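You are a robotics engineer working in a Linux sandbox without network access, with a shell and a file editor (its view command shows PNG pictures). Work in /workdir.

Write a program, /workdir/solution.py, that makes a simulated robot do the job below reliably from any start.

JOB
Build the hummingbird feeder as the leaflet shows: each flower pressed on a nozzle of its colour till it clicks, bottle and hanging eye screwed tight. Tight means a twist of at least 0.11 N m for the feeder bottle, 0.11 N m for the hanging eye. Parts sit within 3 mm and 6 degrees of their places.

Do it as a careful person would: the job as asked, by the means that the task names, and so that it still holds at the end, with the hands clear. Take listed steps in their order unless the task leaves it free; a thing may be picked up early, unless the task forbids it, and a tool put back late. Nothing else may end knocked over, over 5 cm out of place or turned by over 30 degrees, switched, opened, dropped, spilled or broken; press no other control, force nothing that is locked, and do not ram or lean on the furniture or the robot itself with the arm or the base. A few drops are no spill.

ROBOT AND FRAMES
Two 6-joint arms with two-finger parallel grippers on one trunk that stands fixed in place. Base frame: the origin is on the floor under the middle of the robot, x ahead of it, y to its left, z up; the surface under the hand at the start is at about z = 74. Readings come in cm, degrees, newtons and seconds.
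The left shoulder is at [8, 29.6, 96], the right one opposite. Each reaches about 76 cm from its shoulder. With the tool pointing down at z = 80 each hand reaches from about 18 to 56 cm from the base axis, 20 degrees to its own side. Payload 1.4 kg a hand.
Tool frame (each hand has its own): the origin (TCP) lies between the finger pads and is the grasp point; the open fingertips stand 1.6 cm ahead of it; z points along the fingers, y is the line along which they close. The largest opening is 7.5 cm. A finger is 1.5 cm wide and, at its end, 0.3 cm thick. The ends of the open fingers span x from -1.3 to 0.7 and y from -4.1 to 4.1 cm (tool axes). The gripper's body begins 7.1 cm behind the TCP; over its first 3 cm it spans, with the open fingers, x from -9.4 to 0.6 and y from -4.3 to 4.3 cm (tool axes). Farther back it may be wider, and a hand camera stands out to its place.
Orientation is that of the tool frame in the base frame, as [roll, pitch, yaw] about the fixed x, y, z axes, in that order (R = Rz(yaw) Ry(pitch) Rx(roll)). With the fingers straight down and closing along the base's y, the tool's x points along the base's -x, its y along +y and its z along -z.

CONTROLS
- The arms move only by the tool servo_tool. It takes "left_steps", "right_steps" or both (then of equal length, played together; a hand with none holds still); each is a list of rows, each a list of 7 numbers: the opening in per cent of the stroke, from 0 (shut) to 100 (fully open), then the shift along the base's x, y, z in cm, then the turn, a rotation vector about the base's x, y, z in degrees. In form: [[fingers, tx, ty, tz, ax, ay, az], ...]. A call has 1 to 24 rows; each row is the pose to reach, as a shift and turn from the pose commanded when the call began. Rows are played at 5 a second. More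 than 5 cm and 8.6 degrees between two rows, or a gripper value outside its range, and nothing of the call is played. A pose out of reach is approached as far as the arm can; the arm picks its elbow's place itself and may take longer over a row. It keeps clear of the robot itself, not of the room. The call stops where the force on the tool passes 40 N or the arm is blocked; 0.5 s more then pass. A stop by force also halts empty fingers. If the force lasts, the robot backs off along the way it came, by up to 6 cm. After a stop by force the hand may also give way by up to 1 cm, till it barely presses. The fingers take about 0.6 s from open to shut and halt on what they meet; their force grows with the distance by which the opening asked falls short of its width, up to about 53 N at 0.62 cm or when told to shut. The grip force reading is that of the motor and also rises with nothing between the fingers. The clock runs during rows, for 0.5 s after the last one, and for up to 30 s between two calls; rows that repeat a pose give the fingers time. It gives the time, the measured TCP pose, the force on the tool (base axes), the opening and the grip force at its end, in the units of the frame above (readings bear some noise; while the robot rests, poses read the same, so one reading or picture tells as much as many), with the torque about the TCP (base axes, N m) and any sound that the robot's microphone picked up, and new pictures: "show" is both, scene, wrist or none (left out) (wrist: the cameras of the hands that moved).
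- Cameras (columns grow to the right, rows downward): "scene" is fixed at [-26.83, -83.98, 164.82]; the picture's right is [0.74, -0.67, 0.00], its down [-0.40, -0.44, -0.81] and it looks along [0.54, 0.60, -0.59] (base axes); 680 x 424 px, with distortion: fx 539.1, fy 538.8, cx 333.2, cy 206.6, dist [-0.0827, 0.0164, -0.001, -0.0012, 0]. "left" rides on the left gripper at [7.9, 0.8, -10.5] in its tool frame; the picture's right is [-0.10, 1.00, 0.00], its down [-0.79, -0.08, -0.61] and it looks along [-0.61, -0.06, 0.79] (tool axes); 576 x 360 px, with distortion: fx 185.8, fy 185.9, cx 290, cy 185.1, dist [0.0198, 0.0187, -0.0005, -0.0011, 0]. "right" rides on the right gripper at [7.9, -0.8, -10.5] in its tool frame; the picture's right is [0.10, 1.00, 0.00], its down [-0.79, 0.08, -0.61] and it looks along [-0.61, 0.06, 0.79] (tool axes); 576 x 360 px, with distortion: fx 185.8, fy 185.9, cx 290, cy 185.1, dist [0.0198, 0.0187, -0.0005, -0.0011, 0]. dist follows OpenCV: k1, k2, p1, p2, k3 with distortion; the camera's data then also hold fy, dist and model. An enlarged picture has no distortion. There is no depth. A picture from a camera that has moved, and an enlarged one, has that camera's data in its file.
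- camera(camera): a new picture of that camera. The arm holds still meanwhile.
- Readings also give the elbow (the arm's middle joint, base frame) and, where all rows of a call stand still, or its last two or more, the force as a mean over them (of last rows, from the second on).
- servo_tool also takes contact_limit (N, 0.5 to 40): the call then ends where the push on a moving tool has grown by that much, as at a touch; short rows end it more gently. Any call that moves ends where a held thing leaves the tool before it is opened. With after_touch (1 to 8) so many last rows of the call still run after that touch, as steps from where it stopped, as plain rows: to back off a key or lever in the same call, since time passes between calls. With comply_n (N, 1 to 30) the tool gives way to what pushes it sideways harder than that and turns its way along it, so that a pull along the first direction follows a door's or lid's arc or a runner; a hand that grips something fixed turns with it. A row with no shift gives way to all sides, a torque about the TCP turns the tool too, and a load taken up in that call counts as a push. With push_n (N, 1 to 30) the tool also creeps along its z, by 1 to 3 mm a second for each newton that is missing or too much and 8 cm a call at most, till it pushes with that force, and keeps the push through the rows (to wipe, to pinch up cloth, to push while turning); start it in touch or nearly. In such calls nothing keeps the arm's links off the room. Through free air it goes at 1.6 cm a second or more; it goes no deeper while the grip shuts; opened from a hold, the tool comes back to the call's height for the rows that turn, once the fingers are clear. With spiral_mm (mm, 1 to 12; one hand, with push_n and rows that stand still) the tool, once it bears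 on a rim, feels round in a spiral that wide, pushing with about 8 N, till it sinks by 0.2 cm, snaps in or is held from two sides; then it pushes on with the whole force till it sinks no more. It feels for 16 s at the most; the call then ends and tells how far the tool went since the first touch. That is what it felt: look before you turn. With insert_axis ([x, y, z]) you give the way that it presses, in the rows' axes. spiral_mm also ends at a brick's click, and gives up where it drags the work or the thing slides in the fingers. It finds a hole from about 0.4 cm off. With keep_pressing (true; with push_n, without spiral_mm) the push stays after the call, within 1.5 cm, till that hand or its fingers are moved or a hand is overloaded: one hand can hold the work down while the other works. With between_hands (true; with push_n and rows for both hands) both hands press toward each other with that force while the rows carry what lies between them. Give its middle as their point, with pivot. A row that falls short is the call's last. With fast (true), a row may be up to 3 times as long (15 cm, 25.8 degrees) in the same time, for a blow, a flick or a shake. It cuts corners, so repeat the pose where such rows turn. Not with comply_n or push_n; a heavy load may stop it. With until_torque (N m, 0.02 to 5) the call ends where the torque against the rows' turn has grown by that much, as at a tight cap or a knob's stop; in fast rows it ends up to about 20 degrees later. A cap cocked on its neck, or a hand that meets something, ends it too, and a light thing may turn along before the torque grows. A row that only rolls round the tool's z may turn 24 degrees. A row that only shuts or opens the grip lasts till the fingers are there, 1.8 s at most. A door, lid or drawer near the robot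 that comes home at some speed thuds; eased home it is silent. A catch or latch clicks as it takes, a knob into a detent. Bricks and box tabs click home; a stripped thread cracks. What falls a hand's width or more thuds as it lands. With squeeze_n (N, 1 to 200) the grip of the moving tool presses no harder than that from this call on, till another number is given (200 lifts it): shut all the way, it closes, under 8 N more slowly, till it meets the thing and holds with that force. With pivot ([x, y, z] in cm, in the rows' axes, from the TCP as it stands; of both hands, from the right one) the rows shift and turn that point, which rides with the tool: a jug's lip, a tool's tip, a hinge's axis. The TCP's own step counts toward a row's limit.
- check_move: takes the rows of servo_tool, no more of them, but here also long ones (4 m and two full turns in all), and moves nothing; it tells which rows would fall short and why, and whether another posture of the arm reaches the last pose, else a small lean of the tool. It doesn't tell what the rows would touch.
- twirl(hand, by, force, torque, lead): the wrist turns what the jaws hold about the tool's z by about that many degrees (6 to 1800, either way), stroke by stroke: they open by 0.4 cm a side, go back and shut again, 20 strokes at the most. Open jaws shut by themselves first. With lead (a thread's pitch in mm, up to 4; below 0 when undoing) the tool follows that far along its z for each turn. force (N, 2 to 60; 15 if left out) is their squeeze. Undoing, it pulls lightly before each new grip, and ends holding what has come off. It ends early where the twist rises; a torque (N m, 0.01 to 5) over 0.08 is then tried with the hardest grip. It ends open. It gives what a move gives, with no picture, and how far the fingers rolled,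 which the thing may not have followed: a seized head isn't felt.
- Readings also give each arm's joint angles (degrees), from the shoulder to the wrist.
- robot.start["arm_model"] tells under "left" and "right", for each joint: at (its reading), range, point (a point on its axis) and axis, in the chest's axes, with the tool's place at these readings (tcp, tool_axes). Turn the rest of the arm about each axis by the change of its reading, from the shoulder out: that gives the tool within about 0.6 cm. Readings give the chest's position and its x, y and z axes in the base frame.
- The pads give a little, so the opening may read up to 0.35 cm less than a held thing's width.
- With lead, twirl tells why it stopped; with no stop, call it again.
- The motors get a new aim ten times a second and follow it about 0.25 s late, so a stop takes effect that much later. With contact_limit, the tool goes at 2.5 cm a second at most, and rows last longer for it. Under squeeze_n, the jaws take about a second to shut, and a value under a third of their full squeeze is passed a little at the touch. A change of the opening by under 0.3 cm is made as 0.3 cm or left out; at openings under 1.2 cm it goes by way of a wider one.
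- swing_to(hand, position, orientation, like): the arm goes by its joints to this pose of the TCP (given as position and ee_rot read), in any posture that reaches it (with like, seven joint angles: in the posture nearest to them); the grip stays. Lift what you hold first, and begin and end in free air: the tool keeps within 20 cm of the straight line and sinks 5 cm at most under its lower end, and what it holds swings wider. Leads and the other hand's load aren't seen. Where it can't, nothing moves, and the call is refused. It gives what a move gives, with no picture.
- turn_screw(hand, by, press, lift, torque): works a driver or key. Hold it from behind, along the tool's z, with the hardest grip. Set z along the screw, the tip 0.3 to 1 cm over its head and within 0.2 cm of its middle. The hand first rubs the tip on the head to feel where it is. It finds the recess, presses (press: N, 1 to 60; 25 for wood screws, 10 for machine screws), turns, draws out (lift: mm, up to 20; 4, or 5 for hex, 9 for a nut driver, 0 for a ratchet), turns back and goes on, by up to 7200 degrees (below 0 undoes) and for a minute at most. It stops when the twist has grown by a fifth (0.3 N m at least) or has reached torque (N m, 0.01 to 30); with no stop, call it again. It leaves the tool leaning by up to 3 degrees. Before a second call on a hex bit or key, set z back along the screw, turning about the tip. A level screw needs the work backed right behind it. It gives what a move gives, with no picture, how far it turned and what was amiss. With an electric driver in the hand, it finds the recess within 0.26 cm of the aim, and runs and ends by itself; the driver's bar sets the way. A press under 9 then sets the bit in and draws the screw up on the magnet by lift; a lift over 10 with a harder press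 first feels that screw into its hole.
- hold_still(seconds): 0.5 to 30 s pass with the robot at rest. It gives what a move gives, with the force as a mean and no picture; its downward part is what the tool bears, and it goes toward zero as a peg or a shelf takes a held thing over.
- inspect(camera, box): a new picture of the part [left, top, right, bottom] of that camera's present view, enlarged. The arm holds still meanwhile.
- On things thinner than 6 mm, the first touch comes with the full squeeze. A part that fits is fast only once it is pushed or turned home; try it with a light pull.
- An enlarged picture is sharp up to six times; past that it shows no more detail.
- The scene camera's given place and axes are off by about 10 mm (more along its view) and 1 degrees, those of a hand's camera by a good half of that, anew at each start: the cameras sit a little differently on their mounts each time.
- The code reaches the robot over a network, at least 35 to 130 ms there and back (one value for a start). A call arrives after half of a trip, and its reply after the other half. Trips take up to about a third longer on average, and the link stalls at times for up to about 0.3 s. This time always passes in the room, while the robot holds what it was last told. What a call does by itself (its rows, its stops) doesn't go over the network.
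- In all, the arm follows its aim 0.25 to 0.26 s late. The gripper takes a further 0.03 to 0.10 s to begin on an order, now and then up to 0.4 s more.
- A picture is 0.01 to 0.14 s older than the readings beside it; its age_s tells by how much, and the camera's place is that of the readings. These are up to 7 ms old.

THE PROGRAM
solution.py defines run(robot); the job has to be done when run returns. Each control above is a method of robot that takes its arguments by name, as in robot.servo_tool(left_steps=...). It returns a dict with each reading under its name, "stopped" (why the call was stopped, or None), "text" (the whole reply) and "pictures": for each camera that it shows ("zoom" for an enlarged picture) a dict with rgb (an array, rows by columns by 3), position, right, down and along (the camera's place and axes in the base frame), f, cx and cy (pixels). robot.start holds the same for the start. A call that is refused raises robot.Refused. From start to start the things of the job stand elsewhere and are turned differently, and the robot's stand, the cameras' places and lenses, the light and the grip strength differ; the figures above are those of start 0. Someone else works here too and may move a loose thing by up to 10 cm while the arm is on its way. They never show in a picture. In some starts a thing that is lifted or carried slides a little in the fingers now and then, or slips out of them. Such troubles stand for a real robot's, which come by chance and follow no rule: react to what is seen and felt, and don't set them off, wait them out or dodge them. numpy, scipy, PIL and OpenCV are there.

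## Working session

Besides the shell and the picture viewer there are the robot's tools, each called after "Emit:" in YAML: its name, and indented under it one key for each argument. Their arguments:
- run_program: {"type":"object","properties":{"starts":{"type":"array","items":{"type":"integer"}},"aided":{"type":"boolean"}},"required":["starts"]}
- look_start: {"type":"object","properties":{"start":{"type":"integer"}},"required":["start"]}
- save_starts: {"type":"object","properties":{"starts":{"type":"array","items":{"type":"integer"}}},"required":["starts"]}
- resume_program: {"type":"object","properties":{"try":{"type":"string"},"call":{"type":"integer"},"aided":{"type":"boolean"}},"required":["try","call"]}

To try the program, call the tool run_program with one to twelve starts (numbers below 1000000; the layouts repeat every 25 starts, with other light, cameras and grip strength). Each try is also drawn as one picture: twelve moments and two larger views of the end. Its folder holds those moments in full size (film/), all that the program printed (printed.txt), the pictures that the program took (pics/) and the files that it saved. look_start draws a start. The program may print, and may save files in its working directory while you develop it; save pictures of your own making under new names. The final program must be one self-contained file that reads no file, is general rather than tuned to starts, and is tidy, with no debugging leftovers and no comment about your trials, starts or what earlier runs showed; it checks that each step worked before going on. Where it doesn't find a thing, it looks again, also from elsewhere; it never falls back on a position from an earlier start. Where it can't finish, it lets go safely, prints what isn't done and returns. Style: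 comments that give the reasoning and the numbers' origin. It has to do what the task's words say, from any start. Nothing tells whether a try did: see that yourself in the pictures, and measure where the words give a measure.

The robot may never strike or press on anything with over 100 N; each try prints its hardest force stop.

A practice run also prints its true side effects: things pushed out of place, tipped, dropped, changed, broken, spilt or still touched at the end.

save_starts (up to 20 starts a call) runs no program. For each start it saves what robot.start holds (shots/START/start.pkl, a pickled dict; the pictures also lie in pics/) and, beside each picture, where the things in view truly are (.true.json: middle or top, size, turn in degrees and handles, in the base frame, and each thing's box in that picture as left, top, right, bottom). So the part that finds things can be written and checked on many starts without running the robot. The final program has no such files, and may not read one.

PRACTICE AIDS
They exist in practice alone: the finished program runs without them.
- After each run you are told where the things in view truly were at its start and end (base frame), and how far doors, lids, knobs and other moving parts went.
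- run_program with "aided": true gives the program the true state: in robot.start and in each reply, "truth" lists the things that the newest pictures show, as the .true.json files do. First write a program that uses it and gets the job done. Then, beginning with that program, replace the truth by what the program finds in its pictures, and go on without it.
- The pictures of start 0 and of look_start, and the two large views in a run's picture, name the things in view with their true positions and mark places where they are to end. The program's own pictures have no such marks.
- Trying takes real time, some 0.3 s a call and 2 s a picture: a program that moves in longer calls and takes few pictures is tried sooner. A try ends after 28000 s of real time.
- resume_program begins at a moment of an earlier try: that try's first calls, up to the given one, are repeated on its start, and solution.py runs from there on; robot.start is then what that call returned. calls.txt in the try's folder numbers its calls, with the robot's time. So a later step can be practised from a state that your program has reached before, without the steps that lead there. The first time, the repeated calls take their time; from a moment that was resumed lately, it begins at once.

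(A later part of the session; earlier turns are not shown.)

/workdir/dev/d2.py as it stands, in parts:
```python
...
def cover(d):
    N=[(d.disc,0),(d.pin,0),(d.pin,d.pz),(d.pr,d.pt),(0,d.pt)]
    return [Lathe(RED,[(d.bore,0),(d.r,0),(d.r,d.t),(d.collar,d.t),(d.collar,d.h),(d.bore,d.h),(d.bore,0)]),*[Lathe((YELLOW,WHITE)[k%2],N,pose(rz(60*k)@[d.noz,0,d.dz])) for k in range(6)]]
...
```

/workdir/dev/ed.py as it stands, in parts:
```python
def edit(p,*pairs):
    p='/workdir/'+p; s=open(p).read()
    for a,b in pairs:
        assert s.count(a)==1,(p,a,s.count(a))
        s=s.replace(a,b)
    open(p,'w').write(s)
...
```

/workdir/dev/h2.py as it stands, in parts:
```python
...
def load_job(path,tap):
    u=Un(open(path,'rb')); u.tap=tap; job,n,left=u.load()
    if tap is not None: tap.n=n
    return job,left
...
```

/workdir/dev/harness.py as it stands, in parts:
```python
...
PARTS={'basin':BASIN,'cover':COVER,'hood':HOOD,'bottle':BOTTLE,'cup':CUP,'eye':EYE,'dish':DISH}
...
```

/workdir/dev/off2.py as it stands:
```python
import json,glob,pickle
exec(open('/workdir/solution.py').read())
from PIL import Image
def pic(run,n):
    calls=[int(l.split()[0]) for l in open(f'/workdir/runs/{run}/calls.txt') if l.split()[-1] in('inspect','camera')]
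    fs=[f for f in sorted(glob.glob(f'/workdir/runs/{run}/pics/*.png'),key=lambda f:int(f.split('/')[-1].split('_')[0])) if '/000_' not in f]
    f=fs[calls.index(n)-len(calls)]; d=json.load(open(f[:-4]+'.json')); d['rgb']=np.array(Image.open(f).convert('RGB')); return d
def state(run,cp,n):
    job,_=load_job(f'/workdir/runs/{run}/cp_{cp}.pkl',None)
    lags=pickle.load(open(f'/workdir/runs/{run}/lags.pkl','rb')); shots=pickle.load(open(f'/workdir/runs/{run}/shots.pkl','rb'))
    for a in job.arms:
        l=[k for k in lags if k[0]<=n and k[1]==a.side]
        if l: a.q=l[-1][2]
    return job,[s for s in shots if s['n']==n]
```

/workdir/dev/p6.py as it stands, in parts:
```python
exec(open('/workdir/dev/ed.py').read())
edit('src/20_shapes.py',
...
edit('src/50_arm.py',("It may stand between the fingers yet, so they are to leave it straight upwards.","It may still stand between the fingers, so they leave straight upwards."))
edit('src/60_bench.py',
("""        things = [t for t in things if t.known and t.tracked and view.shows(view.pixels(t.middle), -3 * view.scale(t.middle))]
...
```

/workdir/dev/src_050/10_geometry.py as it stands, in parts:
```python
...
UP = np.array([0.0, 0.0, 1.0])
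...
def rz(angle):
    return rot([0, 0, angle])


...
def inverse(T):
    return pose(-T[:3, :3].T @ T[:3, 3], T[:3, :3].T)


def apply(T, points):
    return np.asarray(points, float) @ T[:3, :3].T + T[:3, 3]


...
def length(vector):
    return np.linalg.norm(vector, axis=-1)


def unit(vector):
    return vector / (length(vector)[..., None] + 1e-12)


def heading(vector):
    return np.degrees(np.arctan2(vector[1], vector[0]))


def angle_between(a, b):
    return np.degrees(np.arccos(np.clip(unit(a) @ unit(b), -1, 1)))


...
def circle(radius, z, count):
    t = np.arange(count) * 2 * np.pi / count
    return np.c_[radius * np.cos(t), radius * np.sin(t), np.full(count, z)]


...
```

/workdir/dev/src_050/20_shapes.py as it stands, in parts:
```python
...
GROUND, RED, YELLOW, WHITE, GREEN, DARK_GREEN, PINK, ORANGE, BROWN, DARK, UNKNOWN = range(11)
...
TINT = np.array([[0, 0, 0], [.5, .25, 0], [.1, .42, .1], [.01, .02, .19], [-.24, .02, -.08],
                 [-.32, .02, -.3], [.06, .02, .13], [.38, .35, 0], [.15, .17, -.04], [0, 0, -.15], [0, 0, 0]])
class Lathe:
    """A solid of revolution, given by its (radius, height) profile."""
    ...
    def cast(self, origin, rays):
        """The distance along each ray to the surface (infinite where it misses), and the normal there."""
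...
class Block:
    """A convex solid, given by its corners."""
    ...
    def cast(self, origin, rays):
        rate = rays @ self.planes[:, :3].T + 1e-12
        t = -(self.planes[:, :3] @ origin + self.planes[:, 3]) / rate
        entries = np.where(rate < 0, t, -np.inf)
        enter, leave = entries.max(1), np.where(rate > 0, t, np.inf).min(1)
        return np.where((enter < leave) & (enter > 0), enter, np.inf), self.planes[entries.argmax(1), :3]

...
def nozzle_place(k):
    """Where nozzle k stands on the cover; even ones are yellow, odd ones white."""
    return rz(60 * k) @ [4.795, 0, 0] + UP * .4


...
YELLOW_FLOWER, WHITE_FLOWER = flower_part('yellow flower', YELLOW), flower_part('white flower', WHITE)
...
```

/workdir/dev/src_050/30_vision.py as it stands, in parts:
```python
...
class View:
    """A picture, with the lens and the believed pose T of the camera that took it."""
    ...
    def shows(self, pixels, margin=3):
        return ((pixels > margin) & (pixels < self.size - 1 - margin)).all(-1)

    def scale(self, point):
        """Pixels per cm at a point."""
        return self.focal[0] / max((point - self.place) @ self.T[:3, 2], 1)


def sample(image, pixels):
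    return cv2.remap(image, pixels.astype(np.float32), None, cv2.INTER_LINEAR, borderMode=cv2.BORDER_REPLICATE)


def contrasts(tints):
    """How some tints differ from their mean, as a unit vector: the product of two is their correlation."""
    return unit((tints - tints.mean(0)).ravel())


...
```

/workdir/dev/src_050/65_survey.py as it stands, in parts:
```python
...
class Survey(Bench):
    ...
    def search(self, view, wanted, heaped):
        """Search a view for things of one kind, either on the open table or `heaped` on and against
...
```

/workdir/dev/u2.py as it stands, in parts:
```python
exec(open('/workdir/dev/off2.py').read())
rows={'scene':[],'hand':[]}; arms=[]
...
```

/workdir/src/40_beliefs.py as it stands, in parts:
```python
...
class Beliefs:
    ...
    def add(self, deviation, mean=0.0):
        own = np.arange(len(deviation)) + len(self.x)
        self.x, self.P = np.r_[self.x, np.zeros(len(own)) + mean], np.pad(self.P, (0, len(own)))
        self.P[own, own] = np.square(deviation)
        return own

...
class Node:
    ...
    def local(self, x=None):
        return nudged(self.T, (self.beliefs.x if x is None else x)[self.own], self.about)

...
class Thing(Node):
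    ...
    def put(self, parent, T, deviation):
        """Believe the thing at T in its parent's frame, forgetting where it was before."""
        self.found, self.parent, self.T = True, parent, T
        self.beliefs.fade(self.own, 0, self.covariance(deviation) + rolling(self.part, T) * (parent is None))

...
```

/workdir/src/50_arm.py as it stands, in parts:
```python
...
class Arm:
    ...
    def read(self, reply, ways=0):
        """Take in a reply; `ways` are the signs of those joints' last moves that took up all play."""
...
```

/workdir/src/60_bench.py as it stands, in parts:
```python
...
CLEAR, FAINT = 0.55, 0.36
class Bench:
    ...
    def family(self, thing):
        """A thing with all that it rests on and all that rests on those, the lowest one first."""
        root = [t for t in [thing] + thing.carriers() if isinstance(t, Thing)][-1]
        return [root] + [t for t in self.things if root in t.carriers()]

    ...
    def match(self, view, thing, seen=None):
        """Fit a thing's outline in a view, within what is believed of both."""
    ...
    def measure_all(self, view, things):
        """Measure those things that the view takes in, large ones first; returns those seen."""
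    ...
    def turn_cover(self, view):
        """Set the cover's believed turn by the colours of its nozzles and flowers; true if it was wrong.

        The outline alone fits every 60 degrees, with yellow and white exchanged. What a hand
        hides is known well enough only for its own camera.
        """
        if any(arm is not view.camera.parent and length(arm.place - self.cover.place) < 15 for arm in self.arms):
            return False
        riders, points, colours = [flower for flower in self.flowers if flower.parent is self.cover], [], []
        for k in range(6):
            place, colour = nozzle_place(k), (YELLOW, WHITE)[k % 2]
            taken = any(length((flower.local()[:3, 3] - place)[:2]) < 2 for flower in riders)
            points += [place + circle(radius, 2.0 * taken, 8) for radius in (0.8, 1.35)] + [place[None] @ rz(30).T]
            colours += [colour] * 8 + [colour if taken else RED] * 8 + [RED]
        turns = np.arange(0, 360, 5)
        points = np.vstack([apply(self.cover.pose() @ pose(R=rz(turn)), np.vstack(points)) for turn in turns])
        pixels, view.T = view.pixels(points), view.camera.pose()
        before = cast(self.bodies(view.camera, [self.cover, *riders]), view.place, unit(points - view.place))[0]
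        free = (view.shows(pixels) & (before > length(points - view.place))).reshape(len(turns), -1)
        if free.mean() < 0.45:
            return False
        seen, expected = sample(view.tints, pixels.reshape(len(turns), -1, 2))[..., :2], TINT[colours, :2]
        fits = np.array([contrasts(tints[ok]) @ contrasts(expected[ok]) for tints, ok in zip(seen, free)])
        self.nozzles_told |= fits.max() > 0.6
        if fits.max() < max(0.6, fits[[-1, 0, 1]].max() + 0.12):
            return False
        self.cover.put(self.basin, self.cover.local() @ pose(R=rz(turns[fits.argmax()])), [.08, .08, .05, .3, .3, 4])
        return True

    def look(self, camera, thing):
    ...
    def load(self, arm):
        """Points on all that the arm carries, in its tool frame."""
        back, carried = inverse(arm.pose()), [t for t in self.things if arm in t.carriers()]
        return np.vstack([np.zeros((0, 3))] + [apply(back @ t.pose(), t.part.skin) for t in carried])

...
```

View /workdir/pics/a.png

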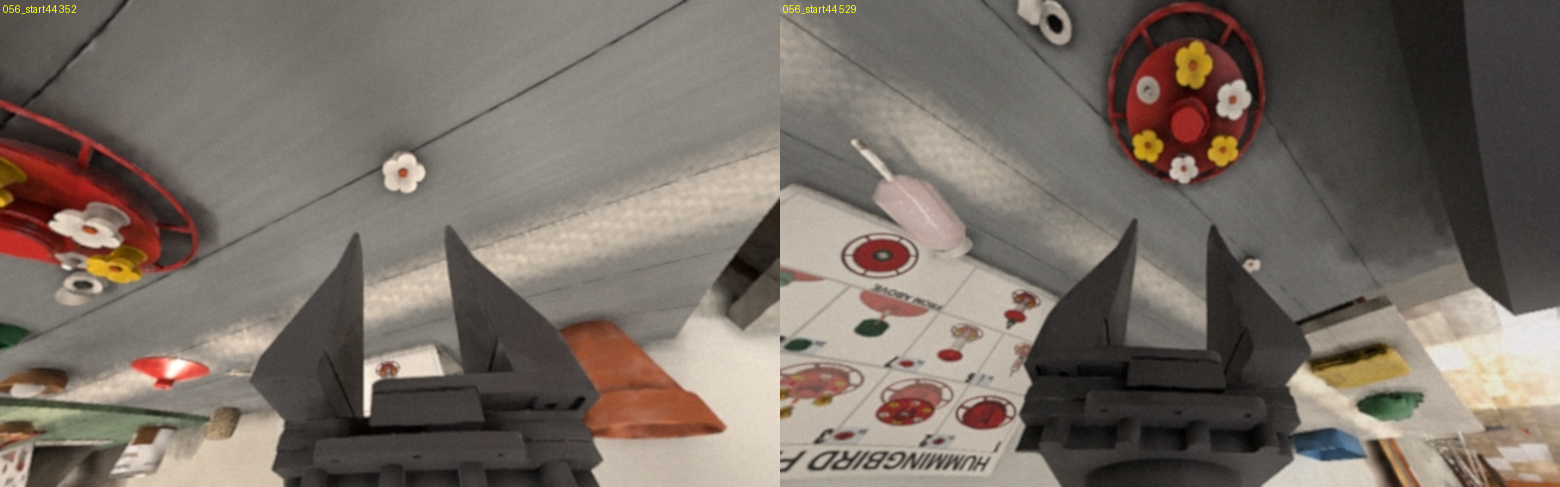

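```bash
cd /workdir && cat > dev/tc1.py <<'EOF'
import sys
exec(open('/workdir/dev/off2.py').read())
names={p.name:p for p in (*PARTS.values(),YELLOW_FLOWER,WHITE_FLOWER)}
class Cam:
    def __init__(s,T,name): s.T,s.name=T,name
    def pose(s): return s.T
def solids_of(b):
    if isinstance(b,str): return names[b].solids
    return [Block(c,corners) if k=='Block' else Lathe(c,prof,T) for k,c,corners,prof,T in b]
out=[]
for run in sys.argv[1:]:
    shots=pickle.load(open(f'/workdir/runs/{run}/shots.pkl','rb'))
    calls=[int(l.split()[0]) for l in open(f'/workdir/runs/{run}/calls.txt') if l.split()[-1] in('inspect','camera')]
    fs=[f for f in sorted(glob.glob(f'/workdir/runs/{run}/pics/*.png'),key=lambda f:int(f.split('/')[-1].split('_')[0])) if '/000_' not in f]
    log=open(f'/workdir/runs/{run}/log.txt').read()
    import re
    lo=int(re.search(r'DONE cover call (\d+)',log).group(1)); hi=int(re.search(r'DONE white flower 3 call (\d+)',log).group(1))
    done=set()
    for s in shots:
        if s['name']!='cover' or not lo<s['n']<=hi or s['n'] in done: continue
        done.add(s['n'])
        f=fs[calls.index(s['n'])-len(calls)]; d=json.load(open(f[:-4]+'.json')); d['rgb']=np.array(Image.open(f).convert('RGB'))
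        view=View(d,Cam(s['C'],s['cam'])); C=s['T'] if s['quality']>.36 else s['expected']; E=s['expected']
        riders=[(b,inverse(E)@T) for b,T in s['others'] if isinstance(b,str) and 'flower' in b and abs((inverse(E)@T)[2,3]-.4)<.2 and abs(length((inverse(E)@T)[:2,3])-4.8)<.5]
        others=[(solids_of(b),T) for b,T in s['others'] if not(isinstance(b,str) and 'flower' in b and abs((inverse(E)@T)[2,3]-.4)<.2 and abs(length((inverse(E)@T)[:2,3])-4.8)<.5)]
        points,colours=[],[]
        for k in range(6):
            place, colour = nozzle_place(k), (YELLOW, WHITE)[k % 2]
            taken = any(length((L[:3, 3] - place)[:2]) < 2 for b,L in riders)
            points += [place + circle(radius, 2.0 * taken, 8) for radius in (0.8, 1.35)] + [place[None] @ rz(30).T]
            colours += [colour] * 8 + [colour if taken else RED] * 8 + [RED]
        turns = np.arange(0, 360, 5)
        points = np.vstack([apply(C @ pose(R=rz(turn)), np.vstack(points)) for turn in turns])
        pixels=view.pixels(points)
        before = cast(others, view.place, unit(points - view.place))[0]
        free = (view.shows(pixels) & (before > length(points - view.place))).reshape(len(turns), -1)
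        if free.mean()<.45: continue
        seen, expected = sample(view.tints, pixels.reshape(len(turns), -1, 2))[..., :2], TINT[colours, :2]
        fits = np.array([contrasts(tints[ok]) @ contrasts(expected[ok]) for tints, ok in zip(seen, free)])
        near=lambda a:fits[(np.arange(-1,2)+a//5)%72].max()
        el=90-angle_between(view.place-C[:3,3],UP)
        out.append((run,s['n'],s['cam'],len(riders),view.shows(pixels).mean(),free.mean(),el,view.scale(C[:3,3]),near(0),max(near(120),near(240)),max(near(60),near(180),near(300)),fits.max(),turns[fits.argmax()]))
pickle.dump(out,open('/tmp/tc1.pkl','wb'))
EOF
time python3 dev/tc1.py 056_start44 056_start43 056_start45 056_start46 056_start47 056_start48 056_start12 056_start15 056_start42
python3 - <<'EOF'
import pickle,numpy as np
o=pickle.load(open('/tmp/tc1.pkl','rb'))
print(len(o))
for r in o:
    if (r[0]=='056_start44' and 352<=r[1]<=529 and (r[1]%3==0 or r[1]==352 or r[1]==529)) or (not(r[0]=='056_start44' and 352<=r[1]<=529) and r[3] not in(0,3,6) and r[11]>r[8]-0.0 and r[12] not in (0,5,355)):
        print(r[0][4:],r[1],r[2],'riders',r[3],'shown %.2f free %.2f el %.0f sc %.0f now %.2f 120: %.2f 60: %.2f best %.2f at %d'%r[4:])
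g=[r for r in o if not(r[0]=='056_start44' and 352<=r[1]<=529)]
for k in range(7):
    for cam in ('scene','hand'):
        a=np.array([r[4:] for r in g if r[3]==k and (r[2]=='scene')==(cam=='scene') and r[4]>.95])
        if len(a): print(k,cam,len(a),'now',np.percentile(a[:,4],[0,10,50]).round(2),'now-120',np.percentile(a[:,4]-a[:,5],[0,10,50]).round(2),'now-60',np.percentile(a[:,4]-a[:,6],[0,10,50]).round(2),'el',np.percentile(a[:,2],[0,10,50]).round())
EOF
```

```text
447
start44 352 left riders 5 shown 0.54 free 0.52 el 29 sc 9 now 0.77 120: 0.94 60: -0.13 best 0.94 at 240
start44 363 left riders 5 shown 1.00 free 0.75 el 50 sc 11 now 0.87 120: 0.89 60: -0.34 best 0.89 at 120
start44 378 scene riders 5 shown 1.00 free 0.81 el 57 sc 24 now 0.69 120: 0.95 60: -0.18 best 0.95 at 120
start44 384 left riders 5 shown 1.00 free 0.76 el 49 sc 11 now 0.86 120: 0.88 60: -0.32 best 0.88 at 240
start44 399 scene riders 5 shown 1.00 free 0.82 el 57 sc 24 now 0.69 120: 0.95 60: -0.19 best 0.95 at 120
start44 405 left riders 5 shown 1.00 free 0.77 el 48 sc 12 now 0.87 120: 0.88 60: -0.32 best 0.88 at 240
start44 426 left riders 5 shown 1.00 free 0.74 el 47 sc 11 now 0.86 120: 0.87 60: -0.31 best 0.87 at 120
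start44 450 scene riders 5 shown 1.00 free 0.81 el 57 sc 24 now 0.72 120: 0.95 60: -0.20 best 0.95 at 120
start44 456 left riders 5 shown 1.00 free 0.76 el 57 sc 11 now 0.81 120: 0.90 60: -0.38 best 0.90 at 120
start44 471 scene riders 5 shown 1.00 free 0.79 el 57 sc 24 now 0.73 120: 0.95 60: -0.18 best 0.95 at 120
start44 477 left riders 5 shown 1.00 free 0.76 el 57 sc 11 now 0.82 120: 0.91 60: -0.37 best 0.91 at 120
start44 492 scene riders 5 shown 1.00 free 0.79 el 57 sc 24 now 0.74 120: 0.94 60: -0.18 best 0.94 at 120
start44 498 left riders 5 shown 1.00 free 0.76 el 56 sc 11 now 0.83 120: 0.92 60: -0.38 best 0.92 at 120
start44 529 right riders 5 shown 0.92 free 0.92 el 82 sc 7 now -0.10 120: 0.22 60: 0.12 best 0.28 at 205
start44 530 scene riders 5 shown 1.00 free 1.00 el 57 sc 24 now -0.01 120: 0.23 60: 0.24 best 0.25 at 265
start43 184 scene riders 1 shown 1.00 free 0.59 el 56 sc 23 now 0.87 120: 0.89 60: 0.34 best 0.89 at 240
start43 191 scene riders 1 shown 1.00 free 0.50 el 56 sc 23 now 0.84 120: 0.90 60: 0.38 best 0.90 at 240
start43 198 scene riders 1 shown 1.00 free 0.51 el 56 sc 23 now 0.87 120: 0.90 60: 0.36 best 0.90 at 240
start43 202 scene riders 1 shown 1.00 free 0.51 el 56 sc 23 now 0.87 120: 0.90 60: 0.36 best 0.90 at 240
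start45 240 scene riders 4 shown 1.00 free 0.51 el 55 sc 23 now 0.73 120: 0.75 60: 0.16 best 0.75 at 120
start45 294 scene riders 5 shown 1.00 free 0.54 el 55 sc 23 now 0.85 120: 0.91 60: -0.27 best 0.91 at 120
start45 300 scene riders 5 shown 1.00 free 0.49 el 55 sc 23 now 0.79 120: 0.84 60: -0.31 best 0.84 at 120
start45 307 scene riders 5 shown 1.00 free 0.51 el 55 sc 23 now 0.83 120: 0.87 60: -0.29 best 0.87 at 120
start45 313 scene riders 5 shown 1.00 free 0.50 el 55 sc 23 now 0.80 120: 0.85 60: -0.29 best 0.85 at 120
start15 204 scene riders 2 shown 1.00 free 0.76 el 36 sc 25 now 0.62 120: 0.69 60: -0.01 best 0.69 at 240
start15 208 scene riders 2 shown 1.00 free 0.77 el 36 sc 25 now 0.64 120: 0.70 60: -0.00 best 0.70 at 240
start15 257 scene riders 4 shown 1.00 free 0.93 el 36 sc 25 now 0.73 120: 0.75 60: -0.12 best 0.75 at 120
start15 286 right riders 4 shown 1.00 free 0.59 el 44 sc 10 now 0.85 120: 0.86 60: -0.11 best 0.86 at 120
start15 292 right riders 4 shown 1.00 free 0.45 el 40 sc 11 now 0.80 120: 0.86 60: -0.11 best 0.86 at 120
start15 338 scene riders 5 shown 1.00 free 0.95 el 36 sc 25 now 0.72 120: 0.79 60: -0.26 best 0.79 at 120
start15 345 scene riders 5 shown 1.00 free 0.94 el 36 sc 25 now 0.73 120: 0.78 60: -0.26 best 0.78 at 120
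start15 349 scene riders 5 shown 1.00 free 0.94 el 36 sc 25 now 0.72 120: 0.78 60: -0.27 best 0.78 at 120
start42 161 scene riders 2 shown 1.00 free 0.74 el 51 sc 24 now 0.95 120: 0.95 60: 0.18 best 0.95 at 240
0 scene 23 now [0.77 0.77 0.92] now-120 [-0.07 -0.03  0.  ] now-60 [0.5  0.53 0.6 ] el [36. 36. 44.]
0 hand 26 now [0.82 0.87 0.9 ] now-120 [-0.04 -0.01 -0.  ] now-60 [0.46 0.51 0.61] el [31. 48. 50.]
1 scene 30 now [0.76 0.82 0.93] now-120 [-0.06 -0.02  0.08] now-60 [0.46 0.51 0.7 ] el [36. 36. 51.]
1 hand 22 now [0.87 0.89 0.93] now-120 [0.07 0.08 0.11] now-60 [0.62 0.64 0.74] el [51. 52. 59.]
2 scene 24 now [0.62 0.71 0.87] now-120 [-0.08  0.    0.1 ] now-60 [0.62 0.65 0.82] el [36. 36. 42.]
2 hand 28 now [0.69 0.92 0.94] now-120 [0.01 0.04 0.08] now-60 [0.66 0.8  0.9 ] el [35. 52. 61.]
3 scene 27 now [0.71 0.73 0.91] now-120 [-0.04 -0.02 -0.  ] now-60 [0.81 0.92 0.95] el [36. 36. 45.]
3 hand 29 now [0.59 0.88 0.92] now-120 [-0.03 -0.02 -0.  ] now-60 [0.72 0.97 1.03] el [19. 49. 52.]
4 scene 34 now [0.72 0.73 0.89] now-120 [-0.02  0.04  0.09] now-60 [0.47 0.65 0.98] el [36. 36. 45.]
4 hand 30 now [0.8  0.88 0.92] now-120 [-0.07  0.07  0.15] now-60 [0.9  0.97 1.11] el [40. 46. 57.]
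5 scene 38 now [-0.01  0.75  0.88] now-120 [-0.24 -0.05  0.11] now-60 [-0.24  0.97  1.07] el [36. 36. 45.]
5 hand 34 now [0.88 0.89 0.92] now-120 [0.08 0.09 0.14] now-60 [1.03 1.04 1.15] el [46. 50. 56.]
6 scene 8 now [0.86 0.87 0.89] now-120 [-0.02 -0.02 -0.  ] now-60 [1.36 1.37 1.38] el [36. 36. 48.]
6 hand 7 now [0.89 0.9  0.91] now-120 [-0.01 -0.01 -0.  ] now-60 [1.42 1.45 1.5 ] el [52. 54. 59.]
real	0m16.951s
user	0m16.305s
sys	0m0.525s
```

```bash
cd /workdir && dev/rg 056_start38 535 566 170 | grep -v "fit\[" | head -60; tail -5 runs/056_start38/log.txt; tail -5 runs/056_start38/calls.txt; ls runs/056_start38
```

```text
  [535] align right    off[ 0.03 -0.03  0.65] err[ 0.01 -0.15 -0.15] tilt1
   [536] r n7 at[29.44 -8.21 96.26] off[ 0.15 -0.14  0.41] F[0.6, 0.2, 2.1] T[-0.03, 0.06, -0.05] g2.24  
   [537] r n8 at[29.39 -8.21 96.01] off[ 0.3  -0.07  1.12] F[-0.2, 2.0, 3.0] T[0.01, 0.05, -0.05] g2.24  
   [538] r n9 at[29.85 -7.58 96.09] off[-0.11 -0.27  1.34] F[-2.2, -4.4, 2.8] T[-0.07, -0.07, 0.02] g2.24  
   [541] r n9 at[29.59 -7.97 95.99] off[ 0.19 -0.13 -0.2 ] F[1.4, 3.8, -0.6] T[-0.04, 0.13, -0.05] g2.24  
  [541] shove right False way[0.28 0.25 0.  ]
  [541] touch_on right    True off[-0.   -0.03 -0.22] F[1.4, 3.8, -0.6] err[-0.06 -0.03 -0.22] tilt0
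   [542] r n2 at[29.56 -8.03 96.01] off[-0.11  0.19 -0.12] F[0.7, 3.8, -0.7] T[0.01, 0.08, -0.01] g2.24  
   [543] r n3 at[29.55 -8.03 96.09] off[-0.09  0.21 -0.06] F[-0.8, 3.1, -0.6] T[-0.01, -0.04, 0.01] g3.44  
   [544] r n5 at[27.99 -7.12 99.21] off[ 0.25 -0.2  -0.37] F[1.2, 0.5, -1.2] T[0.0, -0.03, 0.02] g3.44  
  [548] height_of right hanging eye 0.61 err[-0.03 -0.13 -0.19] tilt0
  [548] regrip right hanging eye
   [550] r n28 at[ 30.13  -8.37 100.99] off[ 0.15  0.21 -0.06] F[4.6, 4.6, 3.1] T[-0.03, -0.06, 0.03] g4.45  
   [552] r n7 at[ 30.01  -8.52 100.82] off[-0.21 -0.    0.59] F[0.2, 1.2, 1.2] T[-0.07, 0.01, 0.02] g4.45  
   [553] r n8 at[30.09 -8.43 98.06] off[-0.08  0.11  0.66] F[0.1, 1.5, 2.7] T[-0.09, 0.01, -0.01] g4.45  
   [554] r n3 at[30.07 -8.39 97.84] off[-0.11  0.13  0.44] F[-1.2, -1.2, -0.7] T[0.02, -0.02, -0.04] g0.76 {'squeeze_n': 40} 
  [554] close_on right hanging eye slant0 tilt0 at[30 -8 98] gap 0.76
  [554] shove right False way[0.32 0.27 0.  ]
   [555] r n4 at[30.14 -8.32 97.81] off[-0.48 -0.69  2.52] F[-2.5, -3.6, 9.2] T[0.18, -0.07, -0.01] g0.76  
   [556] r n13 at[31.36 -8.03 97.9 ] off[0.26 0.16 1.6 ] F[3.9, 2.8, 9.6] T[-0.03, 0.05, 0.07] g0.76  
   [557] r n12 at[31.51 -8.   97.82] off[0.58 0.75 1.53] F[3.4, 2.8, 9.6] T[-0.09, -0.01, 0.05] g0.76  
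   [558] r n11 at[31.4  -8.13 97.79] off[1.29 0.89 1.55] F[4.7, 2.3, 10.9] T[-0.22, 0.02, 0.03] g0.76  
   [559] r n2 at[31.49 -8.06 97.86] off[ 0.18  0.02 -0.19] F[3.5, 0.9, 2.2] T[-0.01, 0.1, 0.01] g0.76  
   [560] r n3 at[31.51 -8.05 97.91] off[ 0.2   0.04 -0.13] F[1.8, -0.2, 1.3] T[0.03, 0.11, 0.01] g1.96  
  [560] stroke right hanging eye bottle  push10 [0.07, 0.05, 0.03] z97.91 1071/126
  [560] regrip right hanging eye
   [561] r n5 at[ 31.29  -8.1  101.04] off[ 0.11 -0.01 -0.56] F[1.3, -0.3, -1.4] T[0.06, -0.02, 0.05] g1.96  
   [563] r n36 at[ 30.24  -8.57 100.78] off[ 0.19 -0.32  0.52] F[0.0, -0.7, 0.8] T[-0.03, 0.04, -0.05] g4.37  
  [565] recover 
  [566] regrip right hanging eye
DONE hanging eye call 682
   route [4.5 2.  2.  0. ] 0.2 (36, [[32, -11, 100], [34, -20, 100], [34, -30, 100], [31, -38, 100], [25, -45, 100], [18, -50, 100], [10, -52, 100], [2, -52, 99]])
   [684] r n37 at[  2.11 -53.32  99.43] off[ 0.24 -0.04  0.22] F[0.7, -3.4, 2.5] T[0.05, 0.02, -0.01] g4.79  
END left: [] calls 685 clock 1159.7
stat {'route': [64.0, 6.0], 'servo_tool': [468.0, 3064.0], 'inspect': [138.0, 193.0], 'fit': [981.0, 61.0], 'camera': [79.0, 106.0]} real 3463
681 1150.7 s inspect
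682 1150.8 s inspect
683 1156.5 s servo_tool
684 1159.7 s servo_tool
685 1159.8 s inspect
calls.txt
cp_ant_cup.pkl
cp_basin.pkl
cp_bottle.pkl
cp_cover.pkl
cp_finding_the_parts.pkl
cp_hanging_eye.pkl
cp_hood.pkl
cp_white_flower_1.pkl
cp_white_flower_2.pkl
cp_white_flower_3.pkl
cp_yellow_flower_1.pkl
cp_yellow_flower_2.pkl
cp_yellow_flower_3.pkl
film
film.png
lags.pkl
log.txt
ov
pics
printed.txt
shots.pkl
solution.py
```

```bash
cd /workdir && sed -n 80,211p src/30_vision.py; cat src/35_search.py
```

```text
        pixels = view.pixels(points)
        keep = view.shows(pixels)
        local, directions, points, pixels = local[keep], directions[keep], points[keep], pixels[keep]
        normals = unit(view.pixels(points + 0.01 * directions @ T[:3, :3].T) - pixels)[:, ::-1] * [1, -1]
        rays, distance = unit(points - view.place), length(points - view.place)
        aside = view.rays(pixels + 0.25 * normals) - view.rays(pixels)
        both = cast([(solids, T), *others], view.place, unit(np.vstack([rays - aside, rays + aside])))
        depth, colour, tint = [a.reshape(2, len(rays), *a.shape[1:]) for a in both]
        step = tint[1] - tint[0]
        # In shade, white plastic and bare metal may be as grey as the table, or darker; yet their rims mostly show.
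        white = np.diff((colour == WHITE) * 1.0, axis=0)[0]
        faint = (white != 0) & (length(step) < 0.12)
        step[faint] = np.outer(white[faint], [0, 0, 0.12])
        # A ray a quarter of a pixel inside a round outline meets the surface a little before it.
        in_sight = np.abs(depth.min(0) - distance) < max(0.35, 1.5 / np.sqrt(scale))
        keep = (length(step) > 0.085) & (colour != UNKNOWN).all(0) & in_sight
        self.local, self.normals, step = local[keep], normals[keep], step[keep]
        depth = np.minimum(depth[:, keep], 1e3)
        self.outward = np.where(np.abs(depth[1] - depth[0]) > 0.1, np.sign(depth[1] - depth[0]), 0)
        self.step = step / (step * step).sum(1, keepdims=True)
        # Sun and shadow can turn a step in brightness round, but not a step in colour.
        self.fickle = length(step[:, :2]) < 0.1
        self.trust = np.where((colour[0] == colour[1]) | faint, 0.4, 1.0)[keep]

    def __len__(self):
        return len(self.local)

    def rises(self, steps, rows=slice(None)):
        """Steps of tint across the points, as shares of the steps expected there."""
        rise = np.einsum('nsk,nk->ns', steps, self.step[rows])
        return np.where(self.fickle[rows, None], np.maximum(rise, -0.5 * rise), rise)

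    def scores(self, pixels, width, rows):
        """How well the steps fit for each of many placings (points x placings x 2)."""
        across = width * self.normals[rows, None]
        steps = sample(self.view.tints, pixels + across) - sample(self.view.tints, pixels - across)
        return np.average(np.tanh(self.rises(steps, rows) / 0.5), 0, self.trust[rows])

    def edges(self, pixels, reach):
        """The matching edge across each point, to a fraction of a pixel, and a weight for it."""
        s = np.arange(-reach - 1.5, reach + 1.6, 0.5)
        line = sample(self.view.tints, pixels[:, None] + s[:, None] * self.normals[:, None])
        rise = self.rises(line[:, 4:] - line[:, :-4])
        peak = (rise[:, 1:-1] >= rise[:, :-2]) & (rise[:, 1:-1] > rise[:, 2:])
        rise, s = rise[:, 1:-1], s[3:-3]
        merit = np.where(peak, np.tanh(rise / 0.3) * (1 - 0.5 * (s / (reach + 0.5)) ** 2), 0)
        best = merit.argmax(1)
        weight = np.where(merit.max(1) > 0, np.clip((rise[np.arange(len(best)), best] - 0.05) / 0.12, 0, 1), 0)
        # Blur mixes the plain colours evenly, so the edge's exact place is taken from those.
        offset, s = s[best], np.arange(-2, 2.1, 0.5)
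        for _ in range(2):
            line = sample(self.view.rgb, pixels[:, None] + (offset[:, None] + s)[..., None] * self.normals[:, None])
            rise = np.maximum(np.einsum('nsk,nk->ns', np.diff(line, axis=1), line[:, -1] - line[:, 0]), 0) ** 3 + 1e-9
            offset = offset + rise @ (s[1:] - 0.25) / rise.sum(1)
        return pixels + offset[:, None] * self.normals, weight


class Fit:
    """Where a body's outline best matches a picture, near the pose `expected`.

    `doubt` is the covariance of the change (see nudged) from that pose; `seen` is a pose that
    is already known to match roughly. The result is the change and its covariance, the share of
    the outline that lies on edges (`quality`) and how many standard deviations the change
    amounts to (`surprise`).
    """

    def __init__(self, view, solids, about, expected, doubt, others, seen=None):
        self.view, self.solids, self.about, self.expected, self.others = view, solids, about, expected, others
        self.doubt, self.change, self.quality, self.count, self.surprise = doubt, np.zeros(6), 0.0, 0, 0.0
        # The shapes are true to about 0.25 mm.
        self.tolerance = max(0.8, 0.025 * view.scale(apply(expected, about)))
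        if seen is not None:
            self.change = change_between(expected, seen, about)
        if seen is not None or self.scan():
            self.refine()

    @property
    def T(self):
        return nudged(self.expected, self.change, self.about)

    def outline(self, spacing=4):
        return Outline(self.view, self.solids, self.T, self.others, spacing)

    def misfit(self, outline, edges, change):
        pixels = self.view.pixels(apply(nudged(self.expected, change, self.about), outline.local))
        return ((pixels - edges) * outline.normals).sum(1)

    def scan(self):
        """Try changes on a grid within three standard deviations, finer each time."""
        outline = self.outline(5)
        if len(outline) < 10:
            return False
        rows = np.linspace(0, len(outline) - 1, min(len(outline), 90)).astype(int)
        root = np.linalg.cholesky(self.doubt)
        effect = slopes(lambda c: self.misfit(outline, 0, c), np.zeros(6)) @ root
        _, strength, axes = np.linalg.svd(effect / np.sqrt(len(outline)), full_matrices=False)
        best, span = np.zeros(6), 3 * strength
        while span.max() > 1.5:
            pitch = 1.2
            while np.prod(2 * (span // pitch) + 1) > 3000:
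                pitch *= 1.1
            trials = best + grid(*[np.arange(-n, n + 1) * pitch for n in span // pitch]) / (strength + 1e-9)
            changes = (trials @ axes) @ root.T
            turns = Rotation.from_rotvec(np.radians(changes[:, 3:])).as_matrix()
            arms = (outline.local[rows] - self.about) @ self.expected[:3, :3].T
            points = np.einsum('sij,nj->nsi', turns, arms) + changes[:, :3] + apply(self.expected, self.about)
            merit = outline.scores(self.view.pixels(points), max(1.5, 0.9 * pitch), rows) - 0.006 * (trials ** 2).sum(1)
            best, self.change = trials[merit.argmax()], changes[merit.argmax()]
            span = np.minimum(span, 1.2 * pitch)
        return True

    def refine(self):
        """Robust least squares on the edges. A seventh unknown lets all edges lie a little
        outside or inside the true outline, as blur and glare make them."""
        prior = np.zeros((7, 7))
        prior[:6, :6], prior[6, 6] = np.linalg.inv(self.doubt), 1 / (0.4 * self.tolerance) ** 2
        x = np.r_[self.change, 0]
        for reach in np.array([3.5, 2.5, 2, 2]) + self.tolerance - 0.8:
            outline = self.outline()
            if len(outline) < 10:
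                return
            edges, weight = outline.edges(self.view.pixels(apply(self.T, outline.local)), reach)
            J = np.c_[slopes(lambda c: self.misfit(outline, edges, c), x[:6]), outline.outward]
            for _ in range(3):
                misfit = self.misfit(outline, edges, x[:6]) + x[6] * outline.outward
                w = 0.5 * weight * outline.trust / (1 + (2 * misfit / reach) ** 2) ** 2 / self.tolerance ** 2
                H = J.T @ (J * w[:, None]) + prior
                x = x - np.linalg.solve(H, J.T @ (w * misfit) + prior @ x)
            self.change = x[:6]
        self.covariance, self.count = np.linalg.inv(H)[:6, :6], len(outline)
        self.quality = np.average((np.abs(misfit) < self.tolerance) & (weight > 0.3), weights=outline.trust)
        self.surprise = np.sqrt(self.change @ prior[:6, :6] @ self.change)


# ---------------------------------------------------------------- searching

CELL = 0.4
TABLE_CELLS = grid(np.arange(18, 82, CELL), np.arange(-62, 62, CELL), [TABLE_Z]).reshape(160, -1, 3)


def resting(tilt, height):
    """A part at rest on the table: the tilt of its axis and the height of its foot."""
    return pose([0, 0, TABLE_Z + height], ry(tilt))


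# The ways in which parts come to rest, the most upright first. They follow from the shapes.
STANDING = resting(0, 0)
FLOWER_RESTS = [STANDING, resting(68, .83), resting(180, 2.03)]
RESTS = {BASIN: [STANDING], COVER: [STANDING], HOOD: [STANDING], DISH: [STANDING],
         CUP: [STANDING, resting(90, 2.23), resting(180, 1.9)], YELLOW_FLOWER: FLOWER_RESTS, WHITE_FLOWER: FLOWER_RESTS,
         BOTTLE: [STANDING, resting(90, 2.81)], EYE: [STANDING, resting(86, 1.2) @ pose(R=rz(90)), resting(106, 1.45)]}
# The least sum of quality and likeness for a find; it lies between what a part scores and what
# other things score for it. A plain shape also fits on a richer one (the hood on the cover, the
# eye on a flower or the ball), so the rich ones are searched for first.
LEAST_SCORE = {BASIN: 1.48, COVER: 1.5, HOOD: 1.76, CUP: 1.35, YELLOW_FLOWER: 1.38, DISH: 1.12,
               BOTTLE: 1.38, WHITE_FLOWER: 1.15, EYE: 1.15}


def rolling(part, T):
    """The covariance of a part's turn about its axis: a lying flower stays on one petal, on two or in between."""
    axis = np.r_[0, 0, 0, T[:3, 2]]
    return np.outer(axis, axis) * 18 ** 2 * (RESTS[part] is FLOWER_RESTS and abs(T[2, 2]) < 0.8)


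def blobs(view, part, z):
    """Places at the height z where a view has a patch of the part's colour and size, best first."""
    places = TABLE_CELLS + (z - TABLE_Z) * UP
    pixels, tint = view.pixels(places), TINT[part.colour]
    size = min(part.radius, 6) / CELL
    colour = cv2.GaussianBlur(sample(view.tints, pixels) @ tint / (tint @ tint), (0, 0), 0.4 * size)
    # A patch stands out from two thirds of its surroundings; a sunbeam or the leaflet's edge does not.
    around = [ndimage.shift(colour, step[:2], order=0, mode='nearest') for step in circle(1.9 * size, 0, 12)]
    merit = colour - np.sort(around, 0)[-4]
    peaks = (merit == cv2.dilate(merit, np.ones((7, 7)))) & view.shows(pixels) & (merit > 0.09)
    return places[peaks][np.argsort(-merit[peaks])]


def likeness(view, part, T, others, riders):
    """The correlation of the tints in and round a part with those that it should add to the picture.

    It is 0 if more than a quarter of the part is hidden or outside the picture.
    """
    corners, margin = view.pixels(apply(T, part.skin)), 0.8 * view.scale(T[:3, 3]) + 2
    pixels = grid(*np.linspace(corners.min(0) - margin, corners.max(0) + margin, 44).T)
    rays, shown = view.rays(pixels), view.shows(pixels, 0)
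    distance, colour, tints = cast([(part.solids, T)] + [(solids, T @ U) for solids, U in riders], view.place, rays)
    other_distance, other_colour, behind = cast(others, view.place, rays)
    inside = colour != GROUND
    free = shown & ((other_distance > distance) | (other_colour == GROUND))
    around = shown & ~inside & (other_colour != UNKNOWN)
    if (free & inside).sum() <= 0.75 * inside.sum() or around.sum() < 10:
        return 0.0
    seen, expected = sample(view.tints, pixels[None])[0] - behind, (tints - behind) * inside[:, None]
    seen = seen - np.median(seen[around], 0)
    seen[~inside, 2] = np.maximum(seen[~inside, 2], 0)  # a shadow beside the part does not speak against it
    weights = [1, 1, 0.7]  # sun and shadow make brightness less telling than colour
    return unit((seen[free] * weights).ravel()) @ unit((expected[free] * weights).ravel())


def sighting(view, part, rest, place, others, riders=(), sway=2):
    """(score, pose, rest) of a part that rests with its middle near a place, turned in any way.

    `riders` are the bodies that sit on the part, in its frame; `sway` is the doubt of its tilt.
    """
    def fit_near(T, doubt):
        around = others + [(solids, T @ U) for solids, U in riders]
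        return Fit(view, part.solids, part.middle, T, doubt + rolling(part, T), around)

    period = part.period if abs(rest[2, 2]) > 0.99 else 360
    count = max(1, int(np.ceil(period / 40)))
    place = view.at_height(view.pixels(place), apply(rest, part.middle)[2])
    # A camera that is two degrees off misjudges the distance of a place on the table by 5 %.
    doubt = np.diag([0.2 + 0.1 * max(2 * part.radius, part.height)] * 3 + [sway, sway, 1 + period / count / 4]) ** 2
    doubt[:3, :3] += np.outer(place - view.place, place - view.place) * 0.05 ** 2
    turns = [pose(R=rz(period * k / count)) @ rest for k in range(count)]
    best = max((fit_near(shifted(T, place - apply(T, part.middle)), doubt) for T in turns), key=lambda fit: fit.quality)
    best = max(best, fit_near(best.T, doubt / 4), key=lambda fit: fit.quality)
    return best.quality + likeness(view, part, best.T, others, riders), best.T, rest
```

```bash
cd /workdir && python3 - <<'EOF'
exec(open('/workdir/dev/ed.py').read())
edit('src/60_bench.py',
("""        self.nozzles_told |= fits.max() > 0.6
        if fits.max() < max(0.6, fits[[-1, 0, 1]].max() + 0.12):
            return False
        self.cover.put(self.basin, self.cover.local() @ pose(R=rz(turns[fits.argmax()])), [.08, .08, .05, .3, .3, 4])
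        return True
""",
"""        wrong = fits.max() > max(0.6, fits.reshape(3, -1)[:, [-1, 0, 1]].max() + 0.12)
        if wrong:
            turned = self.cover.local() @ pose(R=rz(turns[fits.argmax()]))
            self.cover.put(self.basin, turned, [.08, .08, .05, .3, .3, 4])
        if wrong or (fits.max() > 0.6 and not self.nozzles_told):
            self.nozzles_told = not riders or self.match_flowers(view, riders)
        return wrong

    def match_flowers(self, view, riders):
        \"\"\"The colours repeat every 120 degrees. Believe the turn at which the flowers' outlines fit; false if none.\"\"\"
        turns, shares = [self.cover.T @ pose(R=rz(turn)) for turn in (0, 120, 240)], []
        for T in turns:
            self.cover.T = T
            fits = [self.match(view, flower)[1] for flower in riders]
            shares.append(sum(fit.quality * fit.count for fit in fits) / (10 + sum(fit.count for fit in fits)))
        self.cover.T = turns[np.argmax(shares) if max(shares) > CLEAR else 0]
        self.shares = shares
        return max(shares) > CLEAR
"""))
EOF
dev/mk f1.py
cat > dev/tc2.py <<'EOF'
import sys,copy
exec(open('/workdir/dev/off2.py').read())
for run in sys.argv[1:]:
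    row=[]
    for cp in ['yellow_flower_1','yellow_flower_2','yellow_flower_3','white_flower_1','white_flower_2']:
        import re
        n=int(re.search(r'DONE '+cp.replace('_',' ')+r' call (\d+)',open(f'/workdir/runs/{run}/log.txt').read()).group(1))
        for spin in (0,150):
            job,_=load_job(f'/workdir/runs/{run}/cp_{cp}.pkl',None)
            arm=min(job.arms,key=lambda a:length(a.place-job.cover.place))
            view=View(pic(run,n-1),arm.camera); T0=job.cover.local()
            job.cover.T=job.cover.T@pose(R=rz(spin)); job.nozzles_told=False; job.shares=[]
            job.measure_all(view,job.family(job.basin))
            row.append(f"{np.round(job.shares,2)}{int(job.nozzles_told)} {heading((inverse(T0)@job.cover.local())[:3,0]):.0f}")
    print(run[4:],' | '.join(row))
EOF
time python3 dev/tc2.py 056_start44 056_start43 056_start45 056_start46 056_start47 056_start48 056_start12 056_start15 056_start42 056_start38
```

```text
start44 [0.78 0.02 0.  ]1 -0 | [0.77 0.02 0.  ]1 -0 | [0.76 0.15 0.12]1 -0 | [0.76 0.17 0.15]1 -0 | [0.73 0.41 0.44]1 -0 | [0.46 0.74 0.37]1 -0 | [0.76 0.4  0.31]1 0 | [0.74 0.45 0.39]1 0 | [0.78 0.45 0.42]1 0 | [0.79 0.46 0.39]1 0
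start43 [0.78 0.07 0.11]1 0 | [0.77 0.09 0.04]1 0 | [0.8  0.19 0.22]1 -0 | [0.79 0.19 0.24]1 -0 | [0.76 0.49 0.5 ]1 0 | [0.54 0.77 0.5 ]1 0 | [0.78 0.33 0.31]1 -0 | [0.79 0.38 0.38]1 -0 | [0.8  0.29 0.33]1 -0 | [0.8  0.33 0.38]1 0
start45 [0.67 0.11 0.  ]1 0 | [0.67 0.22 0.  ]1 0 | [0.69 0.14 0.19]1 0 | [0.69 0.17 0.24]1 -0 | [0.78 0.27 0.3 ]1 -0 | [0.78 0.3  0.3 ]1 -0 | [0.72 0.36 0.31]1 0 | [0.72 0.41 0.4 ]1 0 | [0.75 0.28 0.26]1 -0 | [0.76 0.31 0.31]1 0
start46 [0.78 0.04 0.2 ]1 0 | [0.79 0.22 0.19]1 0 | [0.7  0.15 0.21]1 -0 | [0.7  0.18 0.27]1 0 | [0.78 0.27 0.27]1 0 | [0.25 0.29 0.76]1 0 | [0.72 0.31 0.24]1 -0 | [0.72 0.34 0.29]1 -0 | [0.77 0.25 0.27]1 0 | [0.76 0.27 0.29]1 0
start47 [0.71 0.07 0.09]1 -0 | [0.71 0.24 0.22]1 -0 | [0.81 0.25 0.13]1 0 | [0.8  0.35 0.16]1 -0 | [0.76 0.44 0.4 ]1 -0 | [0.44 0.76 0.47]1 -0 | [0.73 0.39 0.3 ]1 0 | [0.74 0.45 0.32]1 0 | [0.77 0.36 0.4 ]1 0 | [0.76 0.39 0.44]1 -0
start48 [0.67 0.16 0.14]1 0 | [0.65 0.17 0.23]1 0 | [0.71 0.34 0.4 ]1 0 | [0.71 0.37 0.39]1 0 | [0.73 0.58 0.56]1 -0 | [0.74 0.64 0.58]1 -0 | [0.71 0.45 0.35]1 0 | [0.71 0.5  0.33]1 0 | [0.68 0.37 0.35]1 -0 | [0.69 0.43 0.4 ]1 -0
start12 [0.72 0.12 0.04]1 0 | [0.72 0.2  0.11]1 0 | [0.77 0.19 0.22]1 -0 | [0.78 0.21 0.3 ]1 -0 | [0.75 0.27 0.28]1 -0 | [0.33 0.77 0.34]1 -0 | [0.83 0.31 0.3 ]1 0 | [0.83 0.32 0.35]1 0 | [0.82 0.27 0.22]1 -0 | [0.82 0.26 0.28]1 -0
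start15 [0.77 0.13 0.12]1 -0 | [0.76 0.29 0.13]1 -0 | [0.8  0.11 0.19]1 -0 | [0.82 0.13 0.23]1 0 | [0.77 0.34 0.32]1 -0 | [0.76 0.38 0.32]1 0 | [0.81 0.23 0.22]1 -0 | [0.81 0.27 0.25]1 0 | [0.76 0.42 0.35]1 -0 | [0.76 0.46 0.41]1 -0
start42 [0.75 0.09 0.12]1 -0 | [0.76 0.22 0.26]1 0 | [0.77 0.22 0.13]1 0 | [0.77 0.26 0.16]1 0 | [0.81 0.29 0.29]1 0 | [0.81 0.29 0.3 ]1 0 | [0.8  0.3  0.25]1 0 | [0.8  0.38 0.35]1 0 | [0.77 0.28 0.29]1 0 | [0.79 0.35 0.34]1 0
start38 [0.73 0.04 0.06]1 -0 | [0.73 0.16 0.14]1 -0 | [0.75 0.21 0.22]1 -0 | [0.75 0.21 0.31]1 -0 | [0.74 0.32 0.34]1 -0 | [0.74 0.33 0.35]1 -0 | [0.76 0.29 0.25]1 0 | [0.75 0.4  0.35]1 0 | [0.77 0.27 0.27]1 -0 | [0.76 0.24 0.27]1 0
real	1m36.825s
user	1m36.861s
sys	0m0.128s
```

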